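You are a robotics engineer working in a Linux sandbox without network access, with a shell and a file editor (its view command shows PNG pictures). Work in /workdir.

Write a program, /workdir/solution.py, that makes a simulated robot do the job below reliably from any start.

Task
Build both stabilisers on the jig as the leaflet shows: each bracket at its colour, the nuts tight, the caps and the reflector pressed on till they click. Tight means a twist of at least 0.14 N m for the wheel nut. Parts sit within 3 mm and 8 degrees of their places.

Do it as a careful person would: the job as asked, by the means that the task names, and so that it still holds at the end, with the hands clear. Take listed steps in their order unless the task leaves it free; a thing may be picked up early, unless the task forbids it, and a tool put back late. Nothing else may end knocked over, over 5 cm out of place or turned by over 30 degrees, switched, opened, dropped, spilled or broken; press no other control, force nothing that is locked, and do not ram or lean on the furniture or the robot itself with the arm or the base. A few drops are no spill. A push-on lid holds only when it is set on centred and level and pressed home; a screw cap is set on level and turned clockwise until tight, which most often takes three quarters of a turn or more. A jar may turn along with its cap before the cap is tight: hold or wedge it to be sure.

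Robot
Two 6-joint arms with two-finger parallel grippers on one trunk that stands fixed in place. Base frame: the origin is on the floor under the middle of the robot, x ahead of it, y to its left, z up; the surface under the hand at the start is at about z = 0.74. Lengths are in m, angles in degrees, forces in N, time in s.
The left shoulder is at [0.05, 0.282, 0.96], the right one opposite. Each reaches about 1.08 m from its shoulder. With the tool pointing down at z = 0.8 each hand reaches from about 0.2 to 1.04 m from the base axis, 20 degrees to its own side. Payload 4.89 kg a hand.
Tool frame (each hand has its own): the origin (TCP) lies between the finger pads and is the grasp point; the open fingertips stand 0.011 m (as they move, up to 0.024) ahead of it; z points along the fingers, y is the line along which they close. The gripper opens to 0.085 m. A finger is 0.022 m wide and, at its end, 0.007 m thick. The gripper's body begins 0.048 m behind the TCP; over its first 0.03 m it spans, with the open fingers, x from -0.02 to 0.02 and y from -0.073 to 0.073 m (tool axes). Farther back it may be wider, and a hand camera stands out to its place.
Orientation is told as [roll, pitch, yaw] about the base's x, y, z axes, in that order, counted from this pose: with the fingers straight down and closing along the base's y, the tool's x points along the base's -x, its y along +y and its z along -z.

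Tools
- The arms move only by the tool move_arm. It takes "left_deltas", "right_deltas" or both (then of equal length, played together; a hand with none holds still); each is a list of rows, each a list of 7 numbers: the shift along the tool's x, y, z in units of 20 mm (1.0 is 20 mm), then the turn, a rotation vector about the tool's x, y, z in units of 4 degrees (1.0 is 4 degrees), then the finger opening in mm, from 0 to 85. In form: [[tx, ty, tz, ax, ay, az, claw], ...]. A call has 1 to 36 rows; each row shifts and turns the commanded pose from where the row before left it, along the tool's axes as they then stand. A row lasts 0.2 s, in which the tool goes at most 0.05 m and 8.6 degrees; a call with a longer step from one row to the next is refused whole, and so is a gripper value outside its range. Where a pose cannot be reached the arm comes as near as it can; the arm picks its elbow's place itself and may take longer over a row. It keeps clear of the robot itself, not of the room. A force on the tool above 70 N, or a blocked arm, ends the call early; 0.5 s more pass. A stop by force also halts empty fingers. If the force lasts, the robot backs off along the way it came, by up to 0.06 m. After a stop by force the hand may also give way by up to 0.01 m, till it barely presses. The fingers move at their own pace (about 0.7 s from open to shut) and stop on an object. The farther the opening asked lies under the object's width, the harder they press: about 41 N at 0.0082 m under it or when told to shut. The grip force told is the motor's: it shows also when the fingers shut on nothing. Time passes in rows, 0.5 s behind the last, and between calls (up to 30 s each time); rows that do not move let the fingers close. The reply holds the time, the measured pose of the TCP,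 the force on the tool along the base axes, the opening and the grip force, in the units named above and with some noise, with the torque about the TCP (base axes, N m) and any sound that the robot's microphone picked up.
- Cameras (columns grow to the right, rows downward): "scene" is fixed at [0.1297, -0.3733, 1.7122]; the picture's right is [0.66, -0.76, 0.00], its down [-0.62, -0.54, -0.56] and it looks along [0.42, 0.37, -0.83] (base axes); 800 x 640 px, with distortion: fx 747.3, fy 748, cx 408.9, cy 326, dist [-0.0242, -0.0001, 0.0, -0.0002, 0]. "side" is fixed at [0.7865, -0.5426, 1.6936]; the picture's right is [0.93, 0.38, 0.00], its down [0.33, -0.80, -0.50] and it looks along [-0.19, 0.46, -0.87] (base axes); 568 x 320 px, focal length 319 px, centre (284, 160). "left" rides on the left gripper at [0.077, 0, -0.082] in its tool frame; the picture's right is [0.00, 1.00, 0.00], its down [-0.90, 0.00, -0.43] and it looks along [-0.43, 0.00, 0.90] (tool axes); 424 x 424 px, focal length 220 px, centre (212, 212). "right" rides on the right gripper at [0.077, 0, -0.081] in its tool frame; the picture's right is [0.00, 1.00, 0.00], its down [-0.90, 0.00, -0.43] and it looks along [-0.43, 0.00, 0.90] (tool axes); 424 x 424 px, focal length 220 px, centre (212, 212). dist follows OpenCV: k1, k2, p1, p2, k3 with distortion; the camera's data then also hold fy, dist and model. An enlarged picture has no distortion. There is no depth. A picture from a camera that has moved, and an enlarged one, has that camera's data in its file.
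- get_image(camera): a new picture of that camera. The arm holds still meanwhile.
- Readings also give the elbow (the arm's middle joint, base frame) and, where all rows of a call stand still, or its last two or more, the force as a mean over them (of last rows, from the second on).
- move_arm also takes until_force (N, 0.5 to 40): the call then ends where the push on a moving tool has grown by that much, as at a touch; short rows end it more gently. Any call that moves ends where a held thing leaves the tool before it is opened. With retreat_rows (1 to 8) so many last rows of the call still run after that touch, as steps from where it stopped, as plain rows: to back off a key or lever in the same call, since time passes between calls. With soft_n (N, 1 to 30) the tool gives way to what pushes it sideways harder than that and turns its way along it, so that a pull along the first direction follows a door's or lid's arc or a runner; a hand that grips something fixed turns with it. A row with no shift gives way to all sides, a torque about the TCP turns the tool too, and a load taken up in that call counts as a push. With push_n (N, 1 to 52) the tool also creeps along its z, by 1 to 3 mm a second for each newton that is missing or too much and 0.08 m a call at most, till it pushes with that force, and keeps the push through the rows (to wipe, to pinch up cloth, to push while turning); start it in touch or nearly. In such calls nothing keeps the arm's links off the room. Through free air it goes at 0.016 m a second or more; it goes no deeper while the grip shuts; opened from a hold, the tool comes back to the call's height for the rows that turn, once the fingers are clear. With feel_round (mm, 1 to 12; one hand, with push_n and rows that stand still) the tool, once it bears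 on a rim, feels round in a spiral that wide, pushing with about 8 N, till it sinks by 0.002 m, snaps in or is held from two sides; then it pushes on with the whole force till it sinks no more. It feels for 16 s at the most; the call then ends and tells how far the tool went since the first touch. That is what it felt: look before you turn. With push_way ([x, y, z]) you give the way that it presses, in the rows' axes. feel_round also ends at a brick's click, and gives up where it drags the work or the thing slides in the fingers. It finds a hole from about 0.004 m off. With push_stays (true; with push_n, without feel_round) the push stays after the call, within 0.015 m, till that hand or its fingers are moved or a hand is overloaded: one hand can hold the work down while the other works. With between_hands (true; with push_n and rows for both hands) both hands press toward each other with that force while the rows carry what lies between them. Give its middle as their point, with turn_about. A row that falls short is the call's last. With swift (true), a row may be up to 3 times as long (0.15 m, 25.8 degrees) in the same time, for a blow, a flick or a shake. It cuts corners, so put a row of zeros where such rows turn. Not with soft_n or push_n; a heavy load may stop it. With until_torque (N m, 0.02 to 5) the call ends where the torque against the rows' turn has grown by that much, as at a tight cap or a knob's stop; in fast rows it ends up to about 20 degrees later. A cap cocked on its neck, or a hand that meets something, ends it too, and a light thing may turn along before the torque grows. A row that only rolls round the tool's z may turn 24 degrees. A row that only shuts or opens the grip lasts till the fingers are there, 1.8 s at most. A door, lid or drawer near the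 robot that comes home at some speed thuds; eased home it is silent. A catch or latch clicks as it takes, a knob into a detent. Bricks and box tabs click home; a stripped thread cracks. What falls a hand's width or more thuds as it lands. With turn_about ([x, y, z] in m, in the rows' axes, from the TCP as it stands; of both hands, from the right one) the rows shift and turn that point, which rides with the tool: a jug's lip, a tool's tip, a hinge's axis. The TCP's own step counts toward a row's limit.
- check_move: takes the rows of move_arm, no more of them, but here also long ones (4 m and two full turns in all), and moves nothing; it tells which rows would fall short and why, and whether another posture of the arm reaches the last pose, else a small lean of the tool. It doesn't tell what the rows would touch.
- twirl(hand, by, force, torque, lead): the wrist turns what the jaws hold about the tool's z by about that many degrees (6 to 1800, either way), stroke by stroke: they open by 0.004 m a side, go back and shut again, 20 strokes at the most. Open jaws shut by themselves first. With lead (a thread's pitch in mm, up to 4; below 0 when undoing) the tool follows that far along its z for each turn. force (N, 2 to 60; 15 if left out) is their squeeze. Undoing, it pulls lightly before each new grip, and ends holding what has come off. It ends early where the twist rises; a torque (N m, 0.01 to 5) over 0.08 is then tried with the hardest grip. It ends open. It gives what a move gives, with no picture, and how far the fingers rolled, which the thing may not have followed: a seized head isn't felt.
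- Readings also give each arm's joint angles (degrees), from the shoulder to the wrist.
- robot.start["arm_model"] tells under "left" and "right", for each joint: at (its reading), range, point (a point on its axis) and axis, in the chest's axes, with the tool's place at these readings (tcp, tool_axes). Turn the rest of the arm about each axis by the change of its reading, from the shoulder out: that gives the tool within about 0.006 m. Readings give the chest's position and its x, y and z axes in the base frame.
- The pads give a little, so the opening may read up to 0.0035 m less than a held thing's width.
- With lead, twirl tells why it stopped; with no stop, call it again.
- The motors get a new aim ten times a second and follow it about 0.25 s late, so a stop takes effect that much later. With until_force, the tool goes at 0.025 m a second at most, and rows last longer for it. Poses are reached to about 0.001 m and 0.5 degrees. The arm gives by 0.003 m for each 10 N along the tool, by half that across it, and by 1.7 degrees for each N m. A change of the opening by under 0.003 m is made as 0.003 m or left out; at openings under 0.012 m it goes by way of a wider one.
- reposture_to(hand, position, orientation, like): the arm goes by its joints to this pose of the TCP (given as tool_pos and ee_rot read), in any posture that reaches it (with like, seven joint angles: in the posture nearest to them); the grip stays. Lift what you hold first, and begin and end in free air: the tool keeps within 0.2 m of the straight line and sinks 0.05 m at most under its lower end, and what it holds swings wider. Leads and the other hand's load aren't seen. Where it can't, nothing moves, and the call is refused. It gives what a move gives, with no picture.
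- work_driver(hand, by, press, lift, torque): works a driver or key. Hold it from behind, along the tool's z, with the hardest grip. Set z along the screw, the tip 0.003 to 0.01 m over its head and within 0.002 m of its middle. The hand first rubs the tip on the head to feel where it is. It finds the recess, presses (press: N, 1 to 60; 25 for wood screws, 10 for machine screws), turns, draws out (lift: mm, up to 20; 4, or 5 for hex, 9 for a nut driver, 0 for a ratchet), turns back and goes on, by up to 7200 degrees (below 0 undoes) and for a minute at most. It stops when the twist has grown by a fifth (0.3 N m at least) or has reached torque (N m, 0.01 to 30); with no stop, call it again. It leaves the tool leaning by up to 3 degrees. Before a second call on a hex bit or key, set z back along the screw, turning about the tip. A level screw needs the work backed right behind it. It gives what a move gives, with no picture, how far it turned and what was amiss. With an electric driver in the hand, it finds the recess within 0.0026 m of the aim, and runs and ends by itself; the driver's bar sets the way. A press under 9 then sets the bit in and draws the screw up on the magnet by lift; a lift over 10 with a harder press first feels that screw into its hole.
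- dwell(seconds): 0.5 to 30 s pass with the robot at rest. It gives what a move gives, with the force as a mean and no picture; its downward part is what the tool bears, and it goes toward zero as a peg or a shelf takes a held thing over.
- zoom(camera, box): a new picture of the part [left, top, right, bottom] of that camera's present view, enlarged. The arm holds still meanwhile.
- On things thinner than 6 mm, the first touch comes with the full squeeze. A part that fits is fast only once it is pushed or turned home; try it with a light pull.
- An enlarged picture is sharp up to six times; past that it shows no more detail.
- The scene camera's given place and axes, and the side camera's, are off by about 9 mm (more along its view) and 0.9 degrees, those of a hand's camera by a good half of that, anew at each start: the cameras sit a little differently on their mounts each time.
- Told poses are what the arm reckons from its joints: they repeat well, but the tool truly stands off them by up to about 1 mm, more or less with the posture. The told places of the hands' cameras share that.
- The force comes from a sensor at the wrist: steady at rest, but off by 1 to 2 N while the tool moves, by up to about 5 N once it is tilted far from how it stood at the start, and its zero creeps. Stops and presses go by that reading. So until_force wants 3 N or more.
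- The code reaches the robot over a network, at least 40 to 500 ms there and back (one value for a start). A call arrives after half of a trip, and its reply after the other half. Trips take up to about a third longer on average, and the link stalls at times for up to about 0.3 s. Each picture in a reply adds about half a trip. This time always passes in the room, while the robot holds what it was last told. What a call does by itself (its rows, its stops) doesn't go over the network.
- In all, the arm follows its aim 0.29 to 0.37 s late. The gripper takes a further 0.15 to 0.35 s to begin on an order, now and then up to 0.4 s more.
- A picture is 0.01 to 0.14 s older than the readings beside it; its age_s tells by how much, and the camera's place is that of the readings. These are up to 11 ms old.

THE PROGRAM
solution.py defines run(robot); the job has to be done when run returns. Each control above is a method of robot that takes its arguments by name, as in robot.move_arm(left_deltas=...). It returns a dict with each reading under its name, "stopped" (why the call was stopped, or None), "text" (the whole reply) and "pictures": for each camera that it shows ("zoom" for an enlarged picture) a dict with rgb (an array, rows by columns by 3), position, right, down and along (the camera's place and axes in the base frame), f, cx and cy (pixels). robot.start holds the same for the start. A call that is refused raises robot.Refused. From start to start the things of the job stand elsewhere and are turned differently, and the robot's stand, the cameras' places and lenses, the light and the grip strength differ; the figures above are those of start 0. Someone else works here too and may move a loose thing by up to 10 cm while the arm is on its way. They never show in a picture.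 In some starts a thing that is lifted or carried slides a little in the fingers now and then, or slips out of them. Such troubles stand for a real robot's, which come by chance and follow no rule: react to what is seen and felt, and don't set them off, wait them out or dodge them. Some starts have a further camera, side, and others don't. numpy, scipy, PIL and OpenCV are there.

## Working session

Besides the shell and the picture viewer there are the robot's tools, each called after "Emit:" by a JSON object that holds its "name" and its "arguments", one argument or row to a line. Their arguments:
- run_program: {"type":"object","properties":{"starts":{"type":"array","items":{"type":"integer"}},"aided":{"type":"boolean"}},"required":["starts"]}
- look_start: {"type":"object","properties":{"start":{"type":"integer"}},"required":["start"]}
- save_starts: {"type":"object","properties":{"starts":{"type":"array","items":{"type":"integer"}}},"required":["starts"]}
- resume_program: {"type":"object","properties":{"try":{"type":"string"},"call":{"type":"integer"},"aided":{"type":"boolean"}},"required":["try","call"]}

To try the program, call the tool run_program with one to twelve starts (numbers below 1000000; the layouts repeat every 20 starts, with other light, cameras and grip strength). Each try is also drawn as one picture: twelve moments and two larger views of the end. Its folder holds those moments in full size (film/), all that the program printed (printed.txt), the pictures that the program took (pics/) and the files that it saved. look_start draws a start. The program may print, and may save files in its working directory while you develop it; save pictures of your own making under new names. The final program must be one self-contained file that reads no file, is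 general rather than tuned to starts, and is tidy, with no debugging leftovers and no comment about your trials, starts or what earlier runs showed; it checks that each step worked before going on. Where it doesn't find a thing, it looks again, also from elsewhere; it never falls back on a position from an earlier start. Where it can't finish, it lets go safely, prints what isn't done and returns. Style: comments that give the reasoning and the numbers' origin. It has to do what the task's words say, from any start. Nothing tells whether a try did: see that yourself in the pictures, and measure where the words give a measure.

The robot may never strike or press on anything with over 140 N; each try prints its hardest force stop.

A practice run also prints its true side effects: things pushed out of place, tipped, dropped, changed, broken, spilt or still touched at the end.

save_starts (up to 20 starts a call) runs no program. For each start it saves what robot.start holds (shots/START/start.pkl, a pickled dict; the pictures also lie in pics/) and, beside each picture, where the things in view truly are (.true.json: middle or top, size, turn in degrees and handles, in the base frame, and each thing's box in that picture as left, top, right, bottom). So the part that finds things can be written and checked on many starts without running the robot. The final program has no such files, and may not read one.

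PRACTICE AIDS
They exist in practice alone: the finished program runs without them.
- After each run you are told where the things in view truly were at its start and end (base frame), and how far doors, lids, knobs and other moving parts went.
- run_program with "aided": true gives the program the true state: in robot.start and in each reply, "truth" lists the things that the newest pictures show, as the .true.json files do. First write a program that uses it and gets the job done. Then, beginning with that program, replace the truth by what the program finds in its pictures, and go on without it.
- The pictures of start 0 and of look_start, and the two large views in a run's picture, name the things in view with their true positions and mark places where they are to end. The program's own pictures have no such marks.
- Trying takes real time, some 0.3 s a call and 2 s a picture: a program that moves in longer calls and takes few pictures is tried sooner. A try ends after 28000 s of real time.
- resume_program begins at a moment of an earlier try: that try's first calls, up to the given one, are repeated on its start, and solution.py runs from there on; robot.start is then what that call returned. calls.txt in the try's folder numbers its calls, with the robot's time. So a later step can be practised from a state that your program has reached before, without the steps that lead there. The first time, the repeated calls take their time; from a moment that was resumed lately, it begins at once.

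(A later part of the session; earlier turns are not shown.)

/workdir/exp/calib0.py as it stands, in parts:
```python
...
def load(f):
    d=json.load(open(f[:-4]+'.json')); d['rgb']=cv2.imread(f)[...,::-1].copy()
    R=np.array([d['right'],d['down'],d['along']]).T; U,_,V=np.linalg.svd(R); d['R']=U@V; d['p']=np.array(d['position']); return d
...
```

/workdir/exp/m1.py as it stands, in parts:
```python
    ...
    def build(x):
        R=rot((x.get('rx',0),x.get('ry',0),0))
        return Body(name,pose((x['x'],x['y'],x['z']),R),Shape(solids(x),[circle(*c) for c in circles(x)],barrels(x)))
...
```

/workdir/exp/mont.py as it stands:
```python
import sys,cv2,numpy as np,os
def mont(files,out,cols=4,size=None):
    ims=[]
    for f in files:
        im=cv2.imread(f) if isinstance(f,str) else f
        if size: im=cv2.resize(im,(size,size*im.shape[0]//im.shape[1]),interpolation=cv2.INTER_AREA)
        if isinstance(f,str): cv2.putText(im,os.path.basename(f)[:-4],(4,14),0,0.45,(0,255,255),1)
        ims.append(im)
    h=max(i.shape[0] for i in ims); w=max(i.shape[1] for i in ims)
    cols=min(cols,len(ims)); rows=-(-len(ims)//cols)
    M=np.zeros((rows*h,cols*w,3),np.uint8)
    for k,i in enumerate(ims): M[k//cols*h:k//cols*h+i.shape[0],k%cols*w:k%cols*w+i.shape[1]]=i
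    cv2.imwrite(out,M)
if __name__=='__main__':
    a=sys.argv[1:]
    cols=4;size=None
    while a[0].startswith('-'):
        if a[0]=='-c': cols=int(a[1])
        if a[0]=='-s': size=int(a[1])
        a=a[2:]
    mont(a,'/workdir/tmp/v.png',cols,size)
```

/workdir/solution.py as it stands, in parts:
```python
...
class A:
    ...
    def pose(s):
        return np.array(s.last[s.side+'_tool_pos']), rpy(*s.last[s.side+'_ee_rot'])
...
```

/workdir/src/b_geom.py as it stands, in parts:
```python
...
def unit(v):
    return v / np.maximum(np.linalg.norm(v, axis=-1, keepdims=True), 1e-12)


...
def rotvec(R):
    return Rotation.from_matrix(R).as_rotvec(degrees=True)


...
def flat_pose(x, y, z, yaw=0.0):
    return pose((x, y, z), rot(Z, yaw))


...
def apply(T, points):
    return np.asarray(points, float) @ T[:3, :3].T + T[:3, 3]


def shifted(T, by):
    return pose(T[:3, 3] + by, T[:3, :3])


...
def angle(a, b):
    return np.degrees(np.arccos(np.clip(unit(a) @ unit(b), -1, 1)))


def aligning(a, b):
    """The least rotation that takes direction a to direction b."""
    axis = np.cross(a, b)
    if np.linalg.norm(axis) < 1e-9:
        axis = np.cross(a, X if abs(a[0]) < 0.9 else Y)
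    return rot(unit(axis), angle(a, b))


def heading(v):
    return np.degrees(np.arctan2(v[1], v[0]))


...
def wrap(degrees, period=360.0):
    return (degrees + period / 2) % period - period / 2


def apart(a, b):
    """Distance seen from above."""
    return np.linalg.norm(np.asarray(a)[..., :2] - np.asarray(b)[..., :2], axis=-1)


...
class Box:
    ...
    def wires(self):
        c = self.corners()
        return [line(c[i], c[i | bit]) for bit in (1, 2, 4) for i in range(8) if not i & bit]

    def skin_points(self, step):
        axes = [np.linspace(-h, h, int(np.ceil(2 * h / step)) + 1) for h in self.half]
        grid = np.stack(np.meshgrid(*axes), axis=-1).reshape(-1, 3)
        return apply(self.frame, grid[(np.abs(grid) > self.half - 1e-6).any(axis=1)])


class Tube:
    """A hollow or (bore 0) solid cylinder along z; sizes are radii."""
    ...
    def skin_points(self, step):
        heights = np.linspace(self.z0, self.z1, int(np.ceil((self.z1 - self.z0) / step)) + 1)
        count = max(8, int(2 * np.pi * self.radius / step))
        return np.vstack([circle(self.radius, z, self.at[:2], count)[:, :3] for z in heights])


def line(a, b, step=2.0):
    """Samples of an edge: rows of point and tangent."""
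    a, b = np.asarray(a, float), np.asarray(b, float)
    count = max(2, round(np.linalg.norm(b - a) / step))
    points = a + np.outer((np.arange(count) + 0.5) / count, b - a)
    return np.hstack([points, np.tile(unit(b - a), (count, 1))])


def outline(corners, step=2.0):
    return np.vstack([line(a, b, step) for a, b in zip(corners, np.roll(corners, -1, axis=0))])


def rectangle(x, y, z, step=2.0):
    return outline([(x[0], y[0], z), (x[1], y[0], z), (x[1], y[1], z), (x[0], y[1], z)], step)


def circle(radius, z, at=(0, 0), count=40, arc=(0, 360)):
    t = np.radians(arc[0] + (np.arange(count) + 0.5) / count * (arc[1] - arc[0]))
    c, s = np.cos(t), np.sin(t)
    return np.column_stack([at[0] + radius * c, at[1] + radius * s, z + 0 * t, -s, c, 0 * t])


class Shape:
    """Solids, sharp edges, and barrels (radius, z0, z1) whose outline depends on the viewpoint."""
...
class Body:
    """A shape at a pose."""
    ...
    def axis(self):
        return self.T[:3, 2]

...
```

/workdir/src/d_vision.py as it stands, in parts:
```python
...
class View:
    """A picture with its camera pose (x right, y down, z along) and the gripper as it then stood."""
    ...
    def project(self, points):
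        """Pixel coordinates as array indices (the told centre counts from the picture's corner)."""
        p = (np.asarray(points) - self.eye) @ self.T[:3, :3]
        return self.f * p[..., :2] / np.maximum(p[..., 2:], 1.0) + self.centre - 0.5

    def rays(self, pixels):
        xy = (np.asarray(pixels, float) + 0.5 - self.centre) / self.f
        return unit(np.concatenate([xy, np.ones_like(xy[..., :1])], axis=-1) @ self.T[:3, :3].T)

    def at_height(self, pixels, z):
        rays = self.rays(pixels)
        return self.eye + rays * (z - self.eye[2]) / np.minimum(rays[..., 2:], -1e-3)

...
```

View /workdir/tmp/v.png

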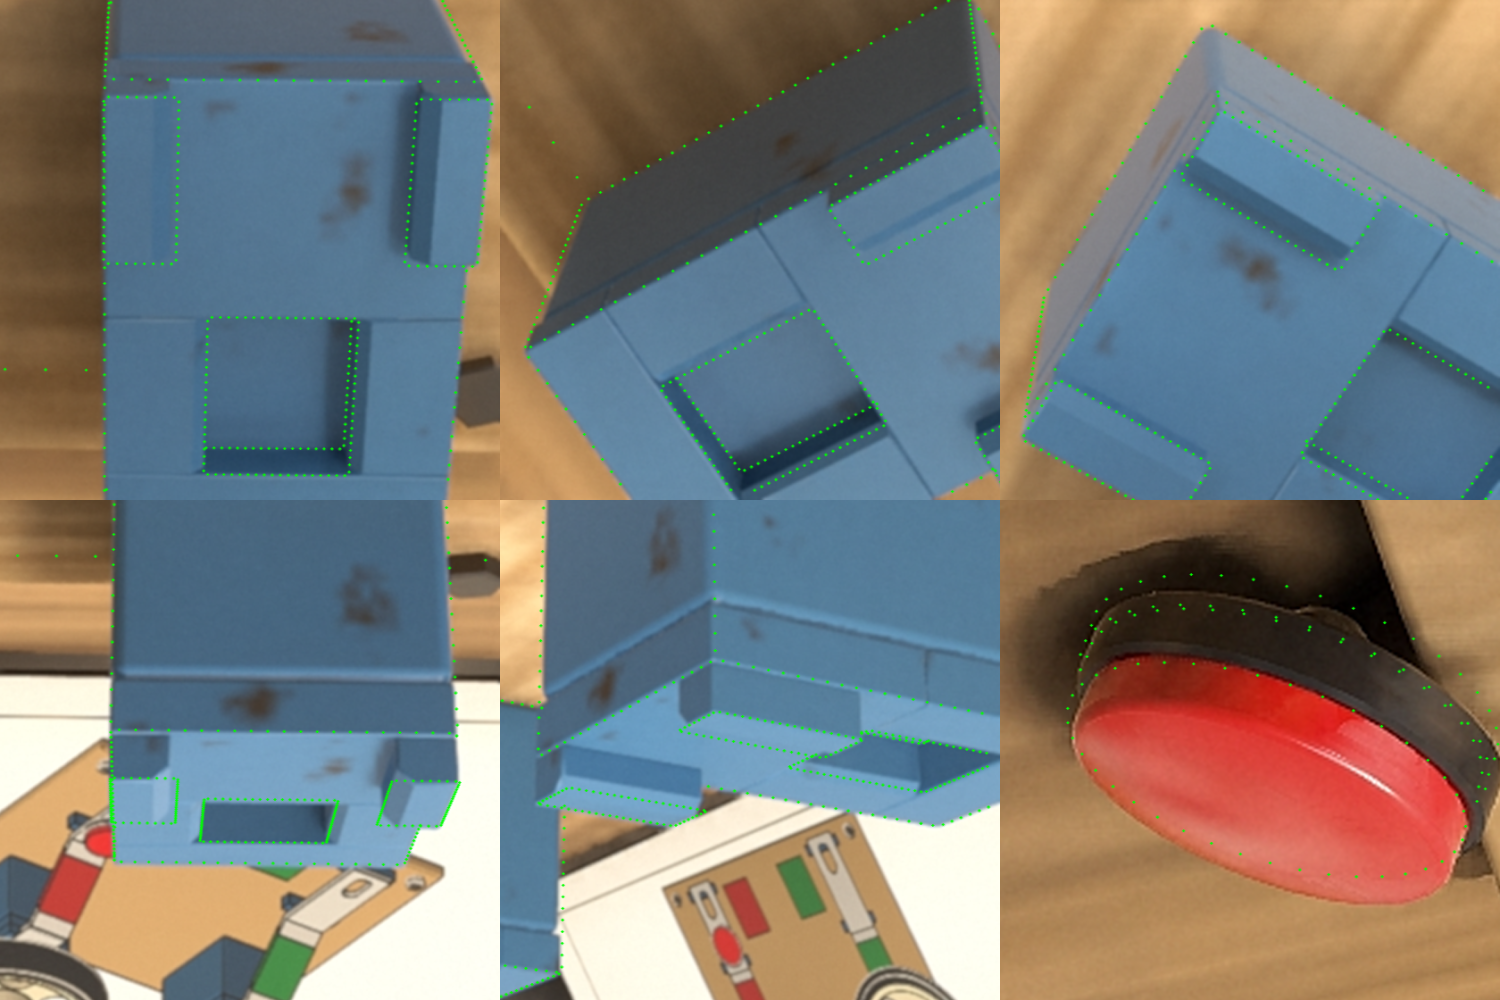

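```bash
cd /workdir
cat > src/c_shapes.py <<'EOF'

# ------------------------------------------------------------------------------------ the things on the bench
# All sizes were measured in enlarged pictures from several sides.  A part's z axis points up when it
# is mounted, and its origin lies on that axis in its lowest face unless said otherwise.

TABLE = 740.0
BOLT_LENGTH, BOLT_HEAD, SHANK = 70.0, 6.4, 5.0
STATION_Y = 75.0  # the two pockets lie this far to either side of the jig's origin
BLOCK_TOP, POCKET_FLOOR = 55.0, 48.4  # over the table
PLATE, STEP_DOWN = 4.0, 40.0  # thickness of a bracket, and how much lower its foot lies
REFLECTOR_X = -110.0  # the small hole in the red bracket's foot


def hexagon(flats, z):
    return outline([flats / np.sqrt(3) * way(a) + z * Z for a in range(0, 360, 60)], 1.5)


def ring_shape(bore, radius, height):
    edges = [circle(r, z) for r in (bore, radius) for z in (0, height)]
    return Shape([Tube(bore, radius, 0, height)], edges, [(radius, 0.5, height - 0.5)] if height > 5 else [])


def hex_solids(flats, z0, z1):
    """Three crossed boxes make a hexagonal prism with its corners on the x axis."""
    side = flats / np.sqrt(3) / 2
    return [Box((-side, side), (-flats / 2, flats / 2), (z0, z1), flat_pose(0, 0, 0, a)) for a in (0, 60, 120)]


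def bolt_shape():
    tip = BOLT_LENGTH - 1.4  # the chamfer begins here
    return Shape([*hex_solids(17, 0, BOLT_HEAD), Tube(0, 4.9, 0, tip), Tube(0, 3.6, 0, BOLT_LENGTH)],
                 [hexagon(17, BOLT_HEAD), circle(4.85, tip)], [(4.85, BOLT_HEAD + 1, tip - 1)])


def nut_shape():
    corners = [17 / np.sqrt(3) * way(a) for a in range(0, 360, 60)]
    walls = [Box((-4.9, 4.9), (5.4, 8.5), (0, 10), flat_pose(0, 0, 0, a)) for a in range(0, 360, 60)]
    return Shape([Tube(5.4, 8.5, 0, 10), *walls],
                 [hexagon(17, 0), hexagon(17, 10), circle(5.5, 0, count=30), circle(5.5, 10, count=30),
                  *(line(c, c + 10 * Z) for c in corners)])


def wheel_shape():
    solids = [Tube(7.8, 16, 0, 30), Tube(7.8, 20, 0, 22), Tube(20, 46, 8, 14), Tube(45.7, 57, 0, 21), Tube(50, 62.3, 4, 16.6)]
    return Shape(solids, [circle(7.8, 30), circle(16, 30, count=60), circle(51, 21, count=120),
                          circle(45.7, 21, count=60), circle(62.2, 16.6, count=90)], [(16, 23, 29)])


def cap_shape():
    return Shape([Tube(16, 19.5, 0, 21), Tube(0, 18, 20, 24.5), Tube(0, 10, 24, 27)],
                 [circle(18.05, 24.5, count=60), circle(19.45, 0, count=60)], [(19.5, 1, 21)])


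def reflector_shape():
    """Origin under the disc, where the stem begins."""
    return Shape([Tube(0, 17, 0, 4), Tube(0, 15.3, 4, 7.5), Tube(0, 3.8, -8, 0)],
                 [circle(17, 0, count=50), circle(17, 4, count=50), circle(15.3, 4, count=50), circle(15.3, 7.5, count=50)])


SLOPE = pose((-90.6, 0, PLATE - STEP_DOWN), rot(Y, -45))  # on the bracket's upper face, x up the slope


def bracket_shape(small_hole):
    """Origin under the bolt hole; the foot lies towards -x."""
    top, foot, length = PLATE, PLATE - STEP_DOWN, STEP_DOWN * np.sqrt(2)
    solids = [Box((-50.6, 16), (-13, 13), (0, top)), Box((-158, -90.6), (-13, 13), (foot - PLATE, foot)),
              Box((0, length), (-13, 13), (-PLATE, 0), SLOPE)]
    side = [(16, top), (-50.6, top), (-90.6, foot), (-158, foot)]
    edges = [outline([(x, 13, z) for x, z in side] + [(x, -13, z) for x, z in side[::-1]], 3), circle(5.55, top, count=30),
             circle(5, foot, (-147, 0), 12, (90, 270)), circle(5, foot, (-136.2, 0), 12, (-90, 90))]
    edges += [line(apply(SLOPE, (x, -13, 0)), apply(SLOPE, (x, 13, 0)), 1.5) for x in (10.2, 46.8)]  # the band
    edges += [circle(4, foot, (REFLECTOR_X, 0), 20)] if small_hole else []
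    return Shape(solids, edges)


def stand_shape():
    """The wooden rest of a bracket; origin on the table under the bolt hole of a bracket that lies on it."""
    block = Box((-41, -7), (-9, 9), (8, 48))
    return Shape([Box((-162, -2), (-20, 20), (0, 8)), block], [rectangle((-162, -2), (-20, 20), 8, 3), *block.wires()])


def jig_shape():
    """Origin on the table midway between the pockets, x away from the rails."""
    solids, edges = [Box((-165, 28), (-119, 119), (0, 8))], [rectangle((-165, 28), (-119, 119), 8, 6)]
    for side in (1, -1):
        y, top = side * STATION_Y, BLOCK_TOP
        width = (y - 21, y + 21)
        solids += [Box((-40, 22), width, (8, POCKET_FLOOR)), Box((-40, -10.6), width, (8, top)), Box((10.6, 22), width, (8, top))]
        edges += [rectangle((-40, 22), width, top), rectangle((-40, 22), width, 8), rectangle((-150, -110), (19 * side, 49 * side), 8)]
        edges += [line((x, y - 8.8, top), (x, y + 8.8, top), 1) for x in (-10.6, 10.6)]
        for s in (1, -1):
            solids += [Box((-10.6, 10.6), (y + 8.8 * s, y + 21 * s), (8, top - 1.5)),
                       Box((-10.6, 10.6), (y + 10.3 * s, y + 21 * s), (8, top)),
                       Box((-40, -20), (y + 13.5 * s, y + 21 * s), (top, top + 4)),
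                       Box((-40, -20), (y + 15.6 * s, y + 21 * s), (top, top + 6))]
            edges += [rectangle((-40, -20), (y + 15.6 * s, y + 21 * s), top + 6), line((-10, y + 10.3 * s, top), (10, y + 10.3 * s, top))]
            edges += [line((x, y + 21 * s, 8), (x, y + 21 * s, top)) for x in (-40, 22)]
        for x in (-151, -95.5):  # the rails under the bracket's foot
            solids.append(Box((x - 4, x + 4), (y - 18.5, y + 18.5), (8, 15)))
            edges.append(rectangle((x - 4, x + 4), (y - 18.5, y + 18.5), 13))
        solids += [Tube(0, 6, 8, 12, (x, 109 * side)) for x in (-153, 16)]  # screw heads
    return Shape(solids, edges)


# What a parts board holds, and where: x runs outwards along it, y (mirrored on the right) towards the robot.
KIT_PLACES = [("bolt", 0, 0, 10), ("washer", 100, 0, 18), ("washer", 0, 52, 18), ("nut", 50, 52, 18)]
SOCKET = vec(150, -52, 16)  # on the right board: it holds the reflector upright by its stem


def kit_shape(side):
    """Origin on the table under the bolt."""
    x, y = (-23, 174), (-25 * side, 77 * side)
    solids = [Box(x, y, (0, 10)), Tube(10.5, 14.5, 10, 16), Tube(0, 4, 10, 16, (50, 0)), Tube(0, 4, 10, 16, (150, 0))]
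    for _, px, py, _ in KIT_PLACES[1:]:
        solids += [Tube(0, 7.5, 10, 18, (px, py * side)), Tube(0, 4, 18, 24, (px, py * side))]
    if side < 0:
        solids.append(Tube(4.2, 8.5, 10, SOCKET[2], SOCKET[:2]))
    return Shape(solids, [rectangle(x, y, 10, 3), circle(14.5, 16), circle(10.5, 16)])


SHAPES = {
    "bolt": bolt_shape(), "nut": nut_shape(), "wheel": wheel_shape(), "cap": cap_shape(), "reflector": reflector_shape(),
    "washer": ring_shape(5.9, 14, 2), "spacer": ring_shape(6, 9.9, 12), "bush": ring_shape(5.4, 7.45, 31),
    "green bracket": bracket_shape(False), "red bracket": bracket_shape(True), "stand": stand_shape(),
    "jig": jig_shape(), "left board": kit_shape(1), "right board": kit_shape(-1),
}


# ------------------------------------------------------------------------------------ the gripper

PAD_HALF, PAD_LENGTH, PAD_THICK = 11.0, 37.5, 7.5


def fingertip(opening):
    """How far the fingertips stand ahead of the TCP: the links are 57.5 long, 37 out and 44 ahead when open."""
    return 11 - 44 + np.sqrt(57.5 ** 2 - (37 - (85.4 - opening) / 2) ** 2)


def link(a, b, half_width, half_thick):
    """A box between two points (y, z) of the plane in which the fingers close."""
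    a, b = vec(0, *a), vec(0, *b)
    return Box((-half_width, half_width), (-half_thick, half_thick), (-half_thick, np.linalg.norm(b - a) + half_thick),
               pose(a, aligning(Z, b - a)))


def gripper_shape(opening):
    tip, y = fingertip(opening), opening / 2
    solids = [Tube(0, 39, -300, -64), Box((30, 100), (-18, 18), (-125, -86))]
    for s in (1, -1):
        solids += [Box((-PAD_HALF, PAD_HALF), (s * y, s * (y + PAD_THICK)), (tip - PAD_LENGTH, tip)),
                   link((s * (y + 8), tip - 26), (s * (y + 9), tip - 44), 13.5, 6),
                   link((s * (y + 9), tip - 42), (s * (y + 25.5), tip - 51), 13.5, 6),
                   link((s * (y + 7.5), tip - 44.5), (s * 13.2, -77.5), 19.5, 6),
                   link((s * (y + 25.5), tip - 51), (s * 56, -92), 13.5, 6)]
    return Shape(solids)

EOF
cat > src/f_arm.py <<'EOF'

# ------------------------------------------------------------------------------------ an arm and its camera

DOWN = np.diag([-1.0, 1.0, -1.0])  # the tool's axes at roll, pitch and yaw 0
ROW_SHIFT, ROW_TURN = 46.0, 8.2  # a row may go 50 mm and 8.6 degrees
MAX_ROWS = 36


def tool_pose(p, yaw=0.0, z_axis=-Z):
    return pose(p, aligning(-Z, z_axis) @ rot(Z, yaw) @ DOWN)


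def blend(A, B, share):
    return pose(A[:3, 3] + share * (B[:3, 3] - A[:3, 3]), A[:3, :3] @ rot(rotvec(A[:3, :3].T @ B[:3, :3]), share))


class Arm:
    def __init__(self, robot, name):
        self.robot, self.name, self.side = robot, name, 1 if name == "left" else -1
        self.read(robot.start)
        self.aim, self.aim_readings, self.claw = self.T, 4, round(min(self.opening, 85.0))
        self.correction = np.eye(4)
        first = View(robot.start["pictures"][name])
        self.mount, self.f, self.centre, self.size = inv(self.T) @ first.told, first.f, first.centre, first.size
        # Link lengths of this six-joint arm, from the joint axes that the robot tells.
        model, chest = robot.start["arm_model"][name], 1000 * vec(*robot.start["chest position"])
        points, axes = 1000 * np.array(model["point"]) + chest, np.array(model["axis"])
        tcp = 1000 * vec(*model["tcp"]) + chest
        self.shoulder, self.roll_limit = points[0], model["range"][6][1]
        self.hand_length = np.linalg.norm(np.cross(points[5] - tcp, axes[5]))
        wrist = tcp - self.hand_length * self.T[:3, 2]
        self.offset = (wrist - self.shoulder) @ axes[1]
        self.knuckle = np.linalg.norm(np.cross(wrist - points[4], axes[4]))
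        self.span = sum(np.linalg.norm(np.cross(points[j] - points[i], axes[1])) for i, j in ((1, 3), (3, 4)))

    def read(self, reply):
        roll_pitch_yaw = Rotation.from_euler("xyz", reply[f"{self.name}_ee_rot"], degrees=True)
        self.T = pose(1000 * vec(*reply[f"{self.name}_tool_pos"]), roll_pitch_yaw.as_matrix() @ DOWN)
        self.force, self.moment = vec(*reply[f"{self.name}_wrist_force"]), vec(*reply[f"{self.name}_moment"])
        self.opening, self.reply = 1000 * reply[f"{self.name}_grip_width"], reply
        return reply

    # Kinematics

    def bearing(self, wrist):
        """Heading of the plane in which the arm bends."""
        d = wrist - self.shoulder
        return heading(d) - np.degrees(np.arcsin(np.clip(self.offset / np.hypot(d[0], d[1]), -1, 1)))

    def posture(self, T):
        """For a tool pose: mm of reach to spare, and the last joint's angle."""
        wrist = T[:3, 3] - self.hand_length * T[:3, 2]
        across = way(self.bearing(wrist) + 90)
        fifth = unit(np.cross(T[:3, 2], across))
        stretch = np.linalg.norm(np.cross(wrist - self.knuckle * fifth - self.shoulder, across))
        return min(self.span - stretch, stretch - 190), np.degrees(np.arctan2(-fifth @ T[:3, 1], -fifth @ T[:3, 0]))

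    def reaches(self, T, spare=3.0):
        left, roll = self.posture(T)
        return left > spare and abs(roll) < self.roll_limit - 5

    def between(self, A, B):
        """Poses one row apart from A to B.  The hand turns the way that the last joint allows."""
        leans, yaws = [], []
        for T in (A, B):
            lean = aligning(-Z, T[:3, 2])
            expected = self.bearing(T[:3, 3] - self.hand_length * T[:3, 2]) - self.posture(T)[1]
            leans.append(rotvec(lean))
            yaws.append(expected + wrap(heading(lean.T @ T[:3, 1]) - 90 - expected))
        turn = np.hypot(yaws[1] - yaws[0], 1.1 * np.linalg.norm(leans[1] - leans[0]))
        turn += abs(yaws[1] - yaws[0]) * min(np.linalg.norm(leans, axis=1).max() / 200, 0.3)
        count = int(np.ceil(max(np.linalg.norm(B[:3, 3] - A[:3, 3]) / ROW_SHIFT, turn / ROW_TURN, 1)))
        return [pose(A[:3, 3] + s * (B[:3, 3] - A[:3, 3]),
                     rot(leans[0] + s * (leans[1] - leans[0])) @ rot(Z, yaws[0] + s * (yaws[1] - yaws[0])) @ DOWN)
                for s in np.arange(1, count + 1) / count]

    # Motion

    def play(self, poses, claw=None, **options):
        """Run through poses, one row each.  Returns why the arm was stopped, or None."""
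        self.claw = self.claw if claw is None else float(np.clip(claw, 0, 85))
        for first in range(0, len(poses), MAX_ROWS):
            rows = []
            for T in poses[first:first + MAX_ROWS]:
                step, self.aim = inv(self.aim) @ T, T
                rows.append([*map(float, step[:3, 3] / 20), *map(float, rotvec(step[:3, :3]) / 4), self.claw])
            self.read(self.robot.move_arm(**{f"{self.name}_deltas": rows}, **options))
            # Rows count from the commanded pose, which is not told.  After a stop or a creep it is
            # taken from the reading; as joints stick by some 0.5 mm, later readings are averaged in.
            if self.reply["stopped"] or "push_n" in options or np.linalg.norm(self.aim[:3, 3] - self.T[:3, 3]) > 12:
                self.aim, self.aim_readings = self.T, 0
            elif not options and self.aim_readings < 6 and np.linalg.norm(self.force) < 5:
                self.aim_readings += 1
                self.aim = blend(self.aim, self.T, 1 / self.aim_readings)
            if self.reply["stopped"]:
                break
        return self.reply["stopped"]

    def move(self, *stops, claw=None, **options):
        poses = [self.aim]
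        for T in stops:
            poses += self.between(poses[-1], T)
        return self.play(poses[1:], claw, **options)

    def grip(self, claw):
        self.play([self.aim], claw)

    # Pictures

    def camera(self, T=None):
        return (self.T if T is None else T) @ self.mount @ self.correction

    def zoom(self, box):
        view = View(self.robot.zoom(camera=self.name, box=[float(b) for b in box])["pictures"]["zoom"], self.correction)
        view.screens = [Body("gripper", self.T, gripper_shape(self.opening))]
        return view

    def picture(self, points=None, margin=0.0):
        """A picture of everything in view, or enlarged (six times at most) to show points with a margin in mm."""
        if points is None:
            return self.zoom([0, 0, *self.size])
        p = apply(inv(self.camera()), np.atleast_2d(points))
        pixels = self.f * p[:, :2] / np.maximum(p[:, 2:], 20) + self.centre
        half = np.ptp(pixels, axis=0).max() / 2 + self.f * margin / max(p[:, 2].mean(), 20)
        half = np.clip(half, self.size.min() / 12, self.size.min() / 2)
        middle = np.clip((pixels.min(axis=0) + pixels.max(axis=0)) / 2, half, self.size - half)
        return self.zoom(np.clip([*(middle - half), *(middle + half)], 0, np.tile(self.size, 2)))

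    def calibrate(self, views):
        """Find how the camera sits off its told place: rays to the same bit of texture must meet."""
        sift, features, pairs = cv2.SIFT_create(1200, contrastThreshold=0.012), [], []
        for view in views:
            keys, descriptors = sift.detectAndCompute(cv2.cvtColor(view.rgb, cv2.COLOR_RGB2GRAY), None)
            features.append((np.array([k.pt for k in keys]) - 0.25, descriptors))  # SIFT's doubling shifts by 1/4 pixel
        for (a, (pa, da)), (b, (pb, db)) in itertools.combinations(zip(views, features), 2):
            if min(len(pa), len(pb)) < 10 or np.linalg.norm(a.eye - b.eye) < 20:
                continue
            matches = [m for m, other in cv2.BFMatcher().knnMatch(da, db, k=2) if m.distance < 0.75 * other.distance]
            ua, ub = pa[[m.queryIdx for m in matches]], pb[[m.trainIdx for m in matches]]
            # Only texture near the table's height: that leaves out the fingers and wrong matches.
            near = apart(a.at_height(ua, TABLE + 5), b.at_height(ub, TABLE + 5)) < 22
            pairs.append((a, a.rays(ua[near]) @ a.T[:3, :3], b, b.rays(ub[near]) @ b.T[:3, :3]))

        def misses(x):
            correction, out = pose(x[:3], rot(x[3:])), []
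            for a, ra, b, rb in pairs:
                A, B = a.told @ correction, b.told @ correction
                out.append(np.cross(ra @ A[:3, :3].T, rb @ B[:3, :3].T) @ unit(B[:3, 3] - A[:3, 3]) * a.f)
            return np.concatenate([*out, x / vec(20, 20, 20, 2, 2, 2)])

        rough = least_squares(misses, np.zeros(6), loss="cauchy", f_scale=2.0)
        fit = least_squares(misses, rough.x, loss="cauchy", f_scale=0.3)
        self.correction = pose(fit.x[:3], rot(fit.x[3:]))
        return int((np.abs(fit.fun) < 0.5).sum())

EOF
cat > build.py <<'EOF'
#!/usr/bin/env python3
"""build.py [extra files...]: concatenates src/*.py (+ extras) into solution.py"""
import glob,sys
text=''.join(open(f).read() for f in sorted(glob.glob('/workdir/src/*.py')))
for f in sys.argv[1:]: text+='\n\n'+open(f).read()
compile(text,'solution.py','exec')
open('/workdir/solution.py','w').write(text.rstrip('\n')+'\n')
print(len(text.split('\n')),'lines')
EOF
cat > exp/t1.py <<'EOF'
import pickle,time
LOG=open('log.txt','w')
def log(*a): print(*a,file=LOG,flush=True)
def run(robot):
    L,R=Arm(robot,'left'),Arm(robot,'right')
    L.correction=pose((-0.635,-0.355,-4.272),rot((0.334,-0.437,-0.360))); R.correction=pose((-2.355,-2.015,-4.925),rot((0.293,0.053,-0.195)))
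    log(L.hand_length,L.offset,L.knuckle,L.span,R.offset)
    out=[]
    def st(a,n=''): log(n,a.name,a.T[:3,3].round(1),a.posture(a.T),a.reply[a.name+'_joint angles'],'F',a.force,'w',a.opening,a.reply['stopped'],[l for l in a.reply['text'].split('\n') if not l.startswith(('left','right','chest'))])
    zt=unit(vec(0,-.34,-.94)); P=vec(540,60,900)
    def viewer(a,P,s,dist=330):
        T=tool_pose((0,0,0),90*s,vec(0,s*np.sin(np.radians(45)),-np.cos(np.radians(45))))
        ray=vec(0,s*.94,-.34); return shifted(T,P-ray*dist-a.camera(T)[:3,3])
    R.move(shifted(viewer(R,P+vec(0,20,50),1),vec(0,0,40))); R.move(viewer(R,P+vec(0,20,50),1)); st(R)
    for yaw in (90,0):
        L.move(tool_pose(P,yaw,zt)); st(L)
        for w in ((85,40,15) if yaw==90 else (40,)):
            L.grip(w); L.grip(w); st(L)
            out.append((R.picture(apply(L.T,[(0,0,25),(0,0,-150)]),15),L.T,L.opening))
    L.move(tool_pose((450,300,1000)),claw=85)
    # reflector
    n=rot((23.2,-4,0))@Z; c=vec(543.4,-336.6,752)-4*n
    R.move(tool_pose((540,-300,950)))
    yaw=heading(n)+180
    G=tool_pose(c,yaw,-n); G=shifted(G,n*(fingertip(34)-3))
    R.move(shifted(G,60*n),claw=50); R.move(G,until_force=5); st(R,'down'); R.grip(0); R.grip(0); st(R,'grip')
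    R.move(shifted(G,100*Z)); out.append((R.picture(apply(R.T,[(0,0,20)]),30),R.T,R.opening)); st(R)
    P=vec(540,-120,900)
    R.move(tool_pose(P,0,unit(vec(0,.34,-.94)))); R.move(tool_pose(P,90,unit(vec(0,.34,-.94)))); st(R)
    L.move(shifted(viewer(L,P,-1,280),40*Z)); L.move(viewer(L,P,-1,280)); st(L)
    out.append((L.picture(apply(R.T,[(0,0,20)]),10),R.T,R.opening))
    R.move(tool_pose(P,90,unit(vec(0,.7,-.7)))); out.append((L.picture(apply(R.T,[(0,0,20)]),10),R.T,R.opening))
    pickle.dump([(vars(v)|{'screens':[]},T,w) for v,T,w in out],open('out.pkl','wb'))
EOF
python3 build.py exp/t1.py
```

```text
738 lines
```

Emit:
{"name": "run_program", "arguments": {
  "starts": [0]
}}

```text
start 0: the program crashed; ended at 11 s after 4 calls; force stops 0; side effects: none; picture: runs/007_start0/film.png
truly, at the start (base frame, m): wheel bolt middle [0.492, 0.188, 0.785], turned -99.0 degrees; green-banded bracket middle [0.628, 0.268, 0.77], turned 173.0 degrees; thick spacer middle [0.416, 0.317, 0.75], turned -104.0 degrees; wheel washer middle [0.507, 0.286, 0.759], turned -99.0 degrees; brass bush middle [0.474, 0.043, 0.755], turned -42.0 degrees; stabiliser wheel middle [0.75, 0.411, 0.755], turned 80.0 degrees; wheel washer middle [0.441, 0.195, 0.759], turned -99.0 degrees; wheel bolt middle [0.574, -0.15, 0.785], turned -93.0 degrees; red-banded bracket middle [0.65, -0.193, 0.77], turned -1.0 degrees; thick spacer middle [0.701, -0.132, 0.746], turned 102.0 degrees; wheel washer middle [0.568, -0.25, 0.759], turned -93.0 degrees; brass bush middle [0.603, 0.046, 0.763], turned 121.0 degrees; stabiliser wheel middle [0.818, -0.268, 0.755], turned 33.0 degrees; wheel washer middle [0.522, -0.147, 0.759], turned -93.0 degrees; wheel nut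 middle [0.448, 0.245, 0.763], turned -99.0 degrees; hub cap middle [0.366, 0.397, 0.754], turned -148.0 degrees
truly, at the end (base frame, m): wheel bolt middle [0.492, 0.188, 0.785], turned -99.0 degrees; green-banded bracket middle [0.628, 0.268, 0.77], turned 173.0 degrees; thick spacer middle [0.416, 0.317, 0.75], turned -104.0 degrees; wheel washer middle [0.507, 0.286, 0.759], turned -99.0 degrees; brass bush middle [0.474, 0.043, 0.755], turned -42.0 degrees; stabiliser wheel middle [0.75, 0.411, 0.755], turned 80.0 degrees; wheel washer middle [0.441, 0.195, 0.759], turned -99.0 degrees; wheel bolt middle [0.574, -0.15, 0.785], turned -93.0 degrees; red-banded bracket middle [0.65, -0.193, 0.77], turned -1.0 degrees; thick spacer middle [0.701, -0.132, 0.746], turned 102.0 degrees; wheel washer middle [0.568, -0.25, 0.759], turned -93.0 degrees; brass bush middle [0.603, 0.046, 0.763], turned 121.0 degrees; stabiliser wheel middle [0.818, -0.268, 0.755], turned 33.0 degrees; wheel washer middle [0.522, -0.147, 0.759], turned -93.0 degrees; wheel nut middle [0.448, 0.245, 0.763], turned -99.0 degrees; hub cap middle [0.366, 0.397, 0.754], turned -148.0 degrees
Traceback (most recent call last):
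  File "solution.py", line 720, in run
    L.move(tool_pose(P,yaw,zt)); st(L)
    ~~~~~~^^^^^^^^^^^^^^^^^^^^^
  File "solution.py", line 650, in move
    return self.play(poses[1:], claw, **options)
           ~~~~~~~~~^^^^^^^^^^^^^^^^^^^^^^^^^^^^
  File "solution.py", line 634, in play
    self.read(self.robot.move_arm(**{f"{self.name}_deltas": rows}, **options))
              ~~~~~~~~~~~~~~~~~~~^^^^^^^^^^^^^^^^^^^^^^^^^^^^^^^^^^^^^^^^^^^^
Refused: row 1 steps farther than a row can; nothing moved
```

```bash
cd /workdir; d=$(ls -d runs/* | tail -1); echo $d; cut -c1-260 $d/log.txt; cat > exp/v1.py <<'EOF'
from dev import *
import pickle
d=sorted(glob.glob('/workdir/runs/*'))[-1]
out=pickle.load(open(d+'/out.pkl','rb')); ims=[]
for dv,T,w in out:
    v=View.__new__(View); v.__dict__.update(dv)
    im=cv2.convertScaleAbs(((v.rgb[...,::-1]/255.)**.6*255).astype(np.float32))
    for s in gripper_shape(w).solids:
        px=v.project(apply(T,s.skin_points(8))); cv2.polylines(im,[cv2.convexHull(px.astype(np.int32))],True,(0,255,0),1)
    ims.append(im)
mont(ims,'/workdir/tmp/v.png',4)
EOF
cd exp; python3 v1.py
```

```text
runs/007_start0
242.00113549102596 -134.05808000000002 99.92771000645192 817.086924456099 134.03455
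 right [ 536.7 -113.7 1059.8] (np.float64(273.7103167469683), np.float64(89.46983265916741)) [0.2, 2.2, 0.0, 111.0, 113.6, 45.2, -89.4] F [-1.   1.6  1.4] w 85.1 None ['clock: 4.8']Traceback (most recent call last):
  File "/workdir/exp/v1.py", line 4, in <module>
    out=pickle.load(open(d+'/out.pkl','rb')); ims=[]
                    ~~~~^^^^^^^^^^^^^^^^^^^
FileNotFoundError: [Errno 2] No such file or directory: '/workdir/runs/007_start0/out.pkl'
```

```bash
cd /workdir; ls; ls src exp runs; wc -l src/*.py
```

```text
build.py
exp
pics
runs
shots
solution.py
src
start0
tmp
exp:
base.py
calib0.py
dev.py
m0.py
m1.py
m2.py
m3.py
mont.py
t1.py
v1.py

runs:
001_start0
003_start0
004_start0
005_start0
006_start0
007_start0

src:
a_head.py
b_geom.py
c_shapes.py
d_vision.py
f_arm.py
   15 src/a_head.py
  229 src/b_geom.py
  156 src/c_shapes.py
  147 src/d_vision.py
  155 src/f_arm.py
  702 total
```

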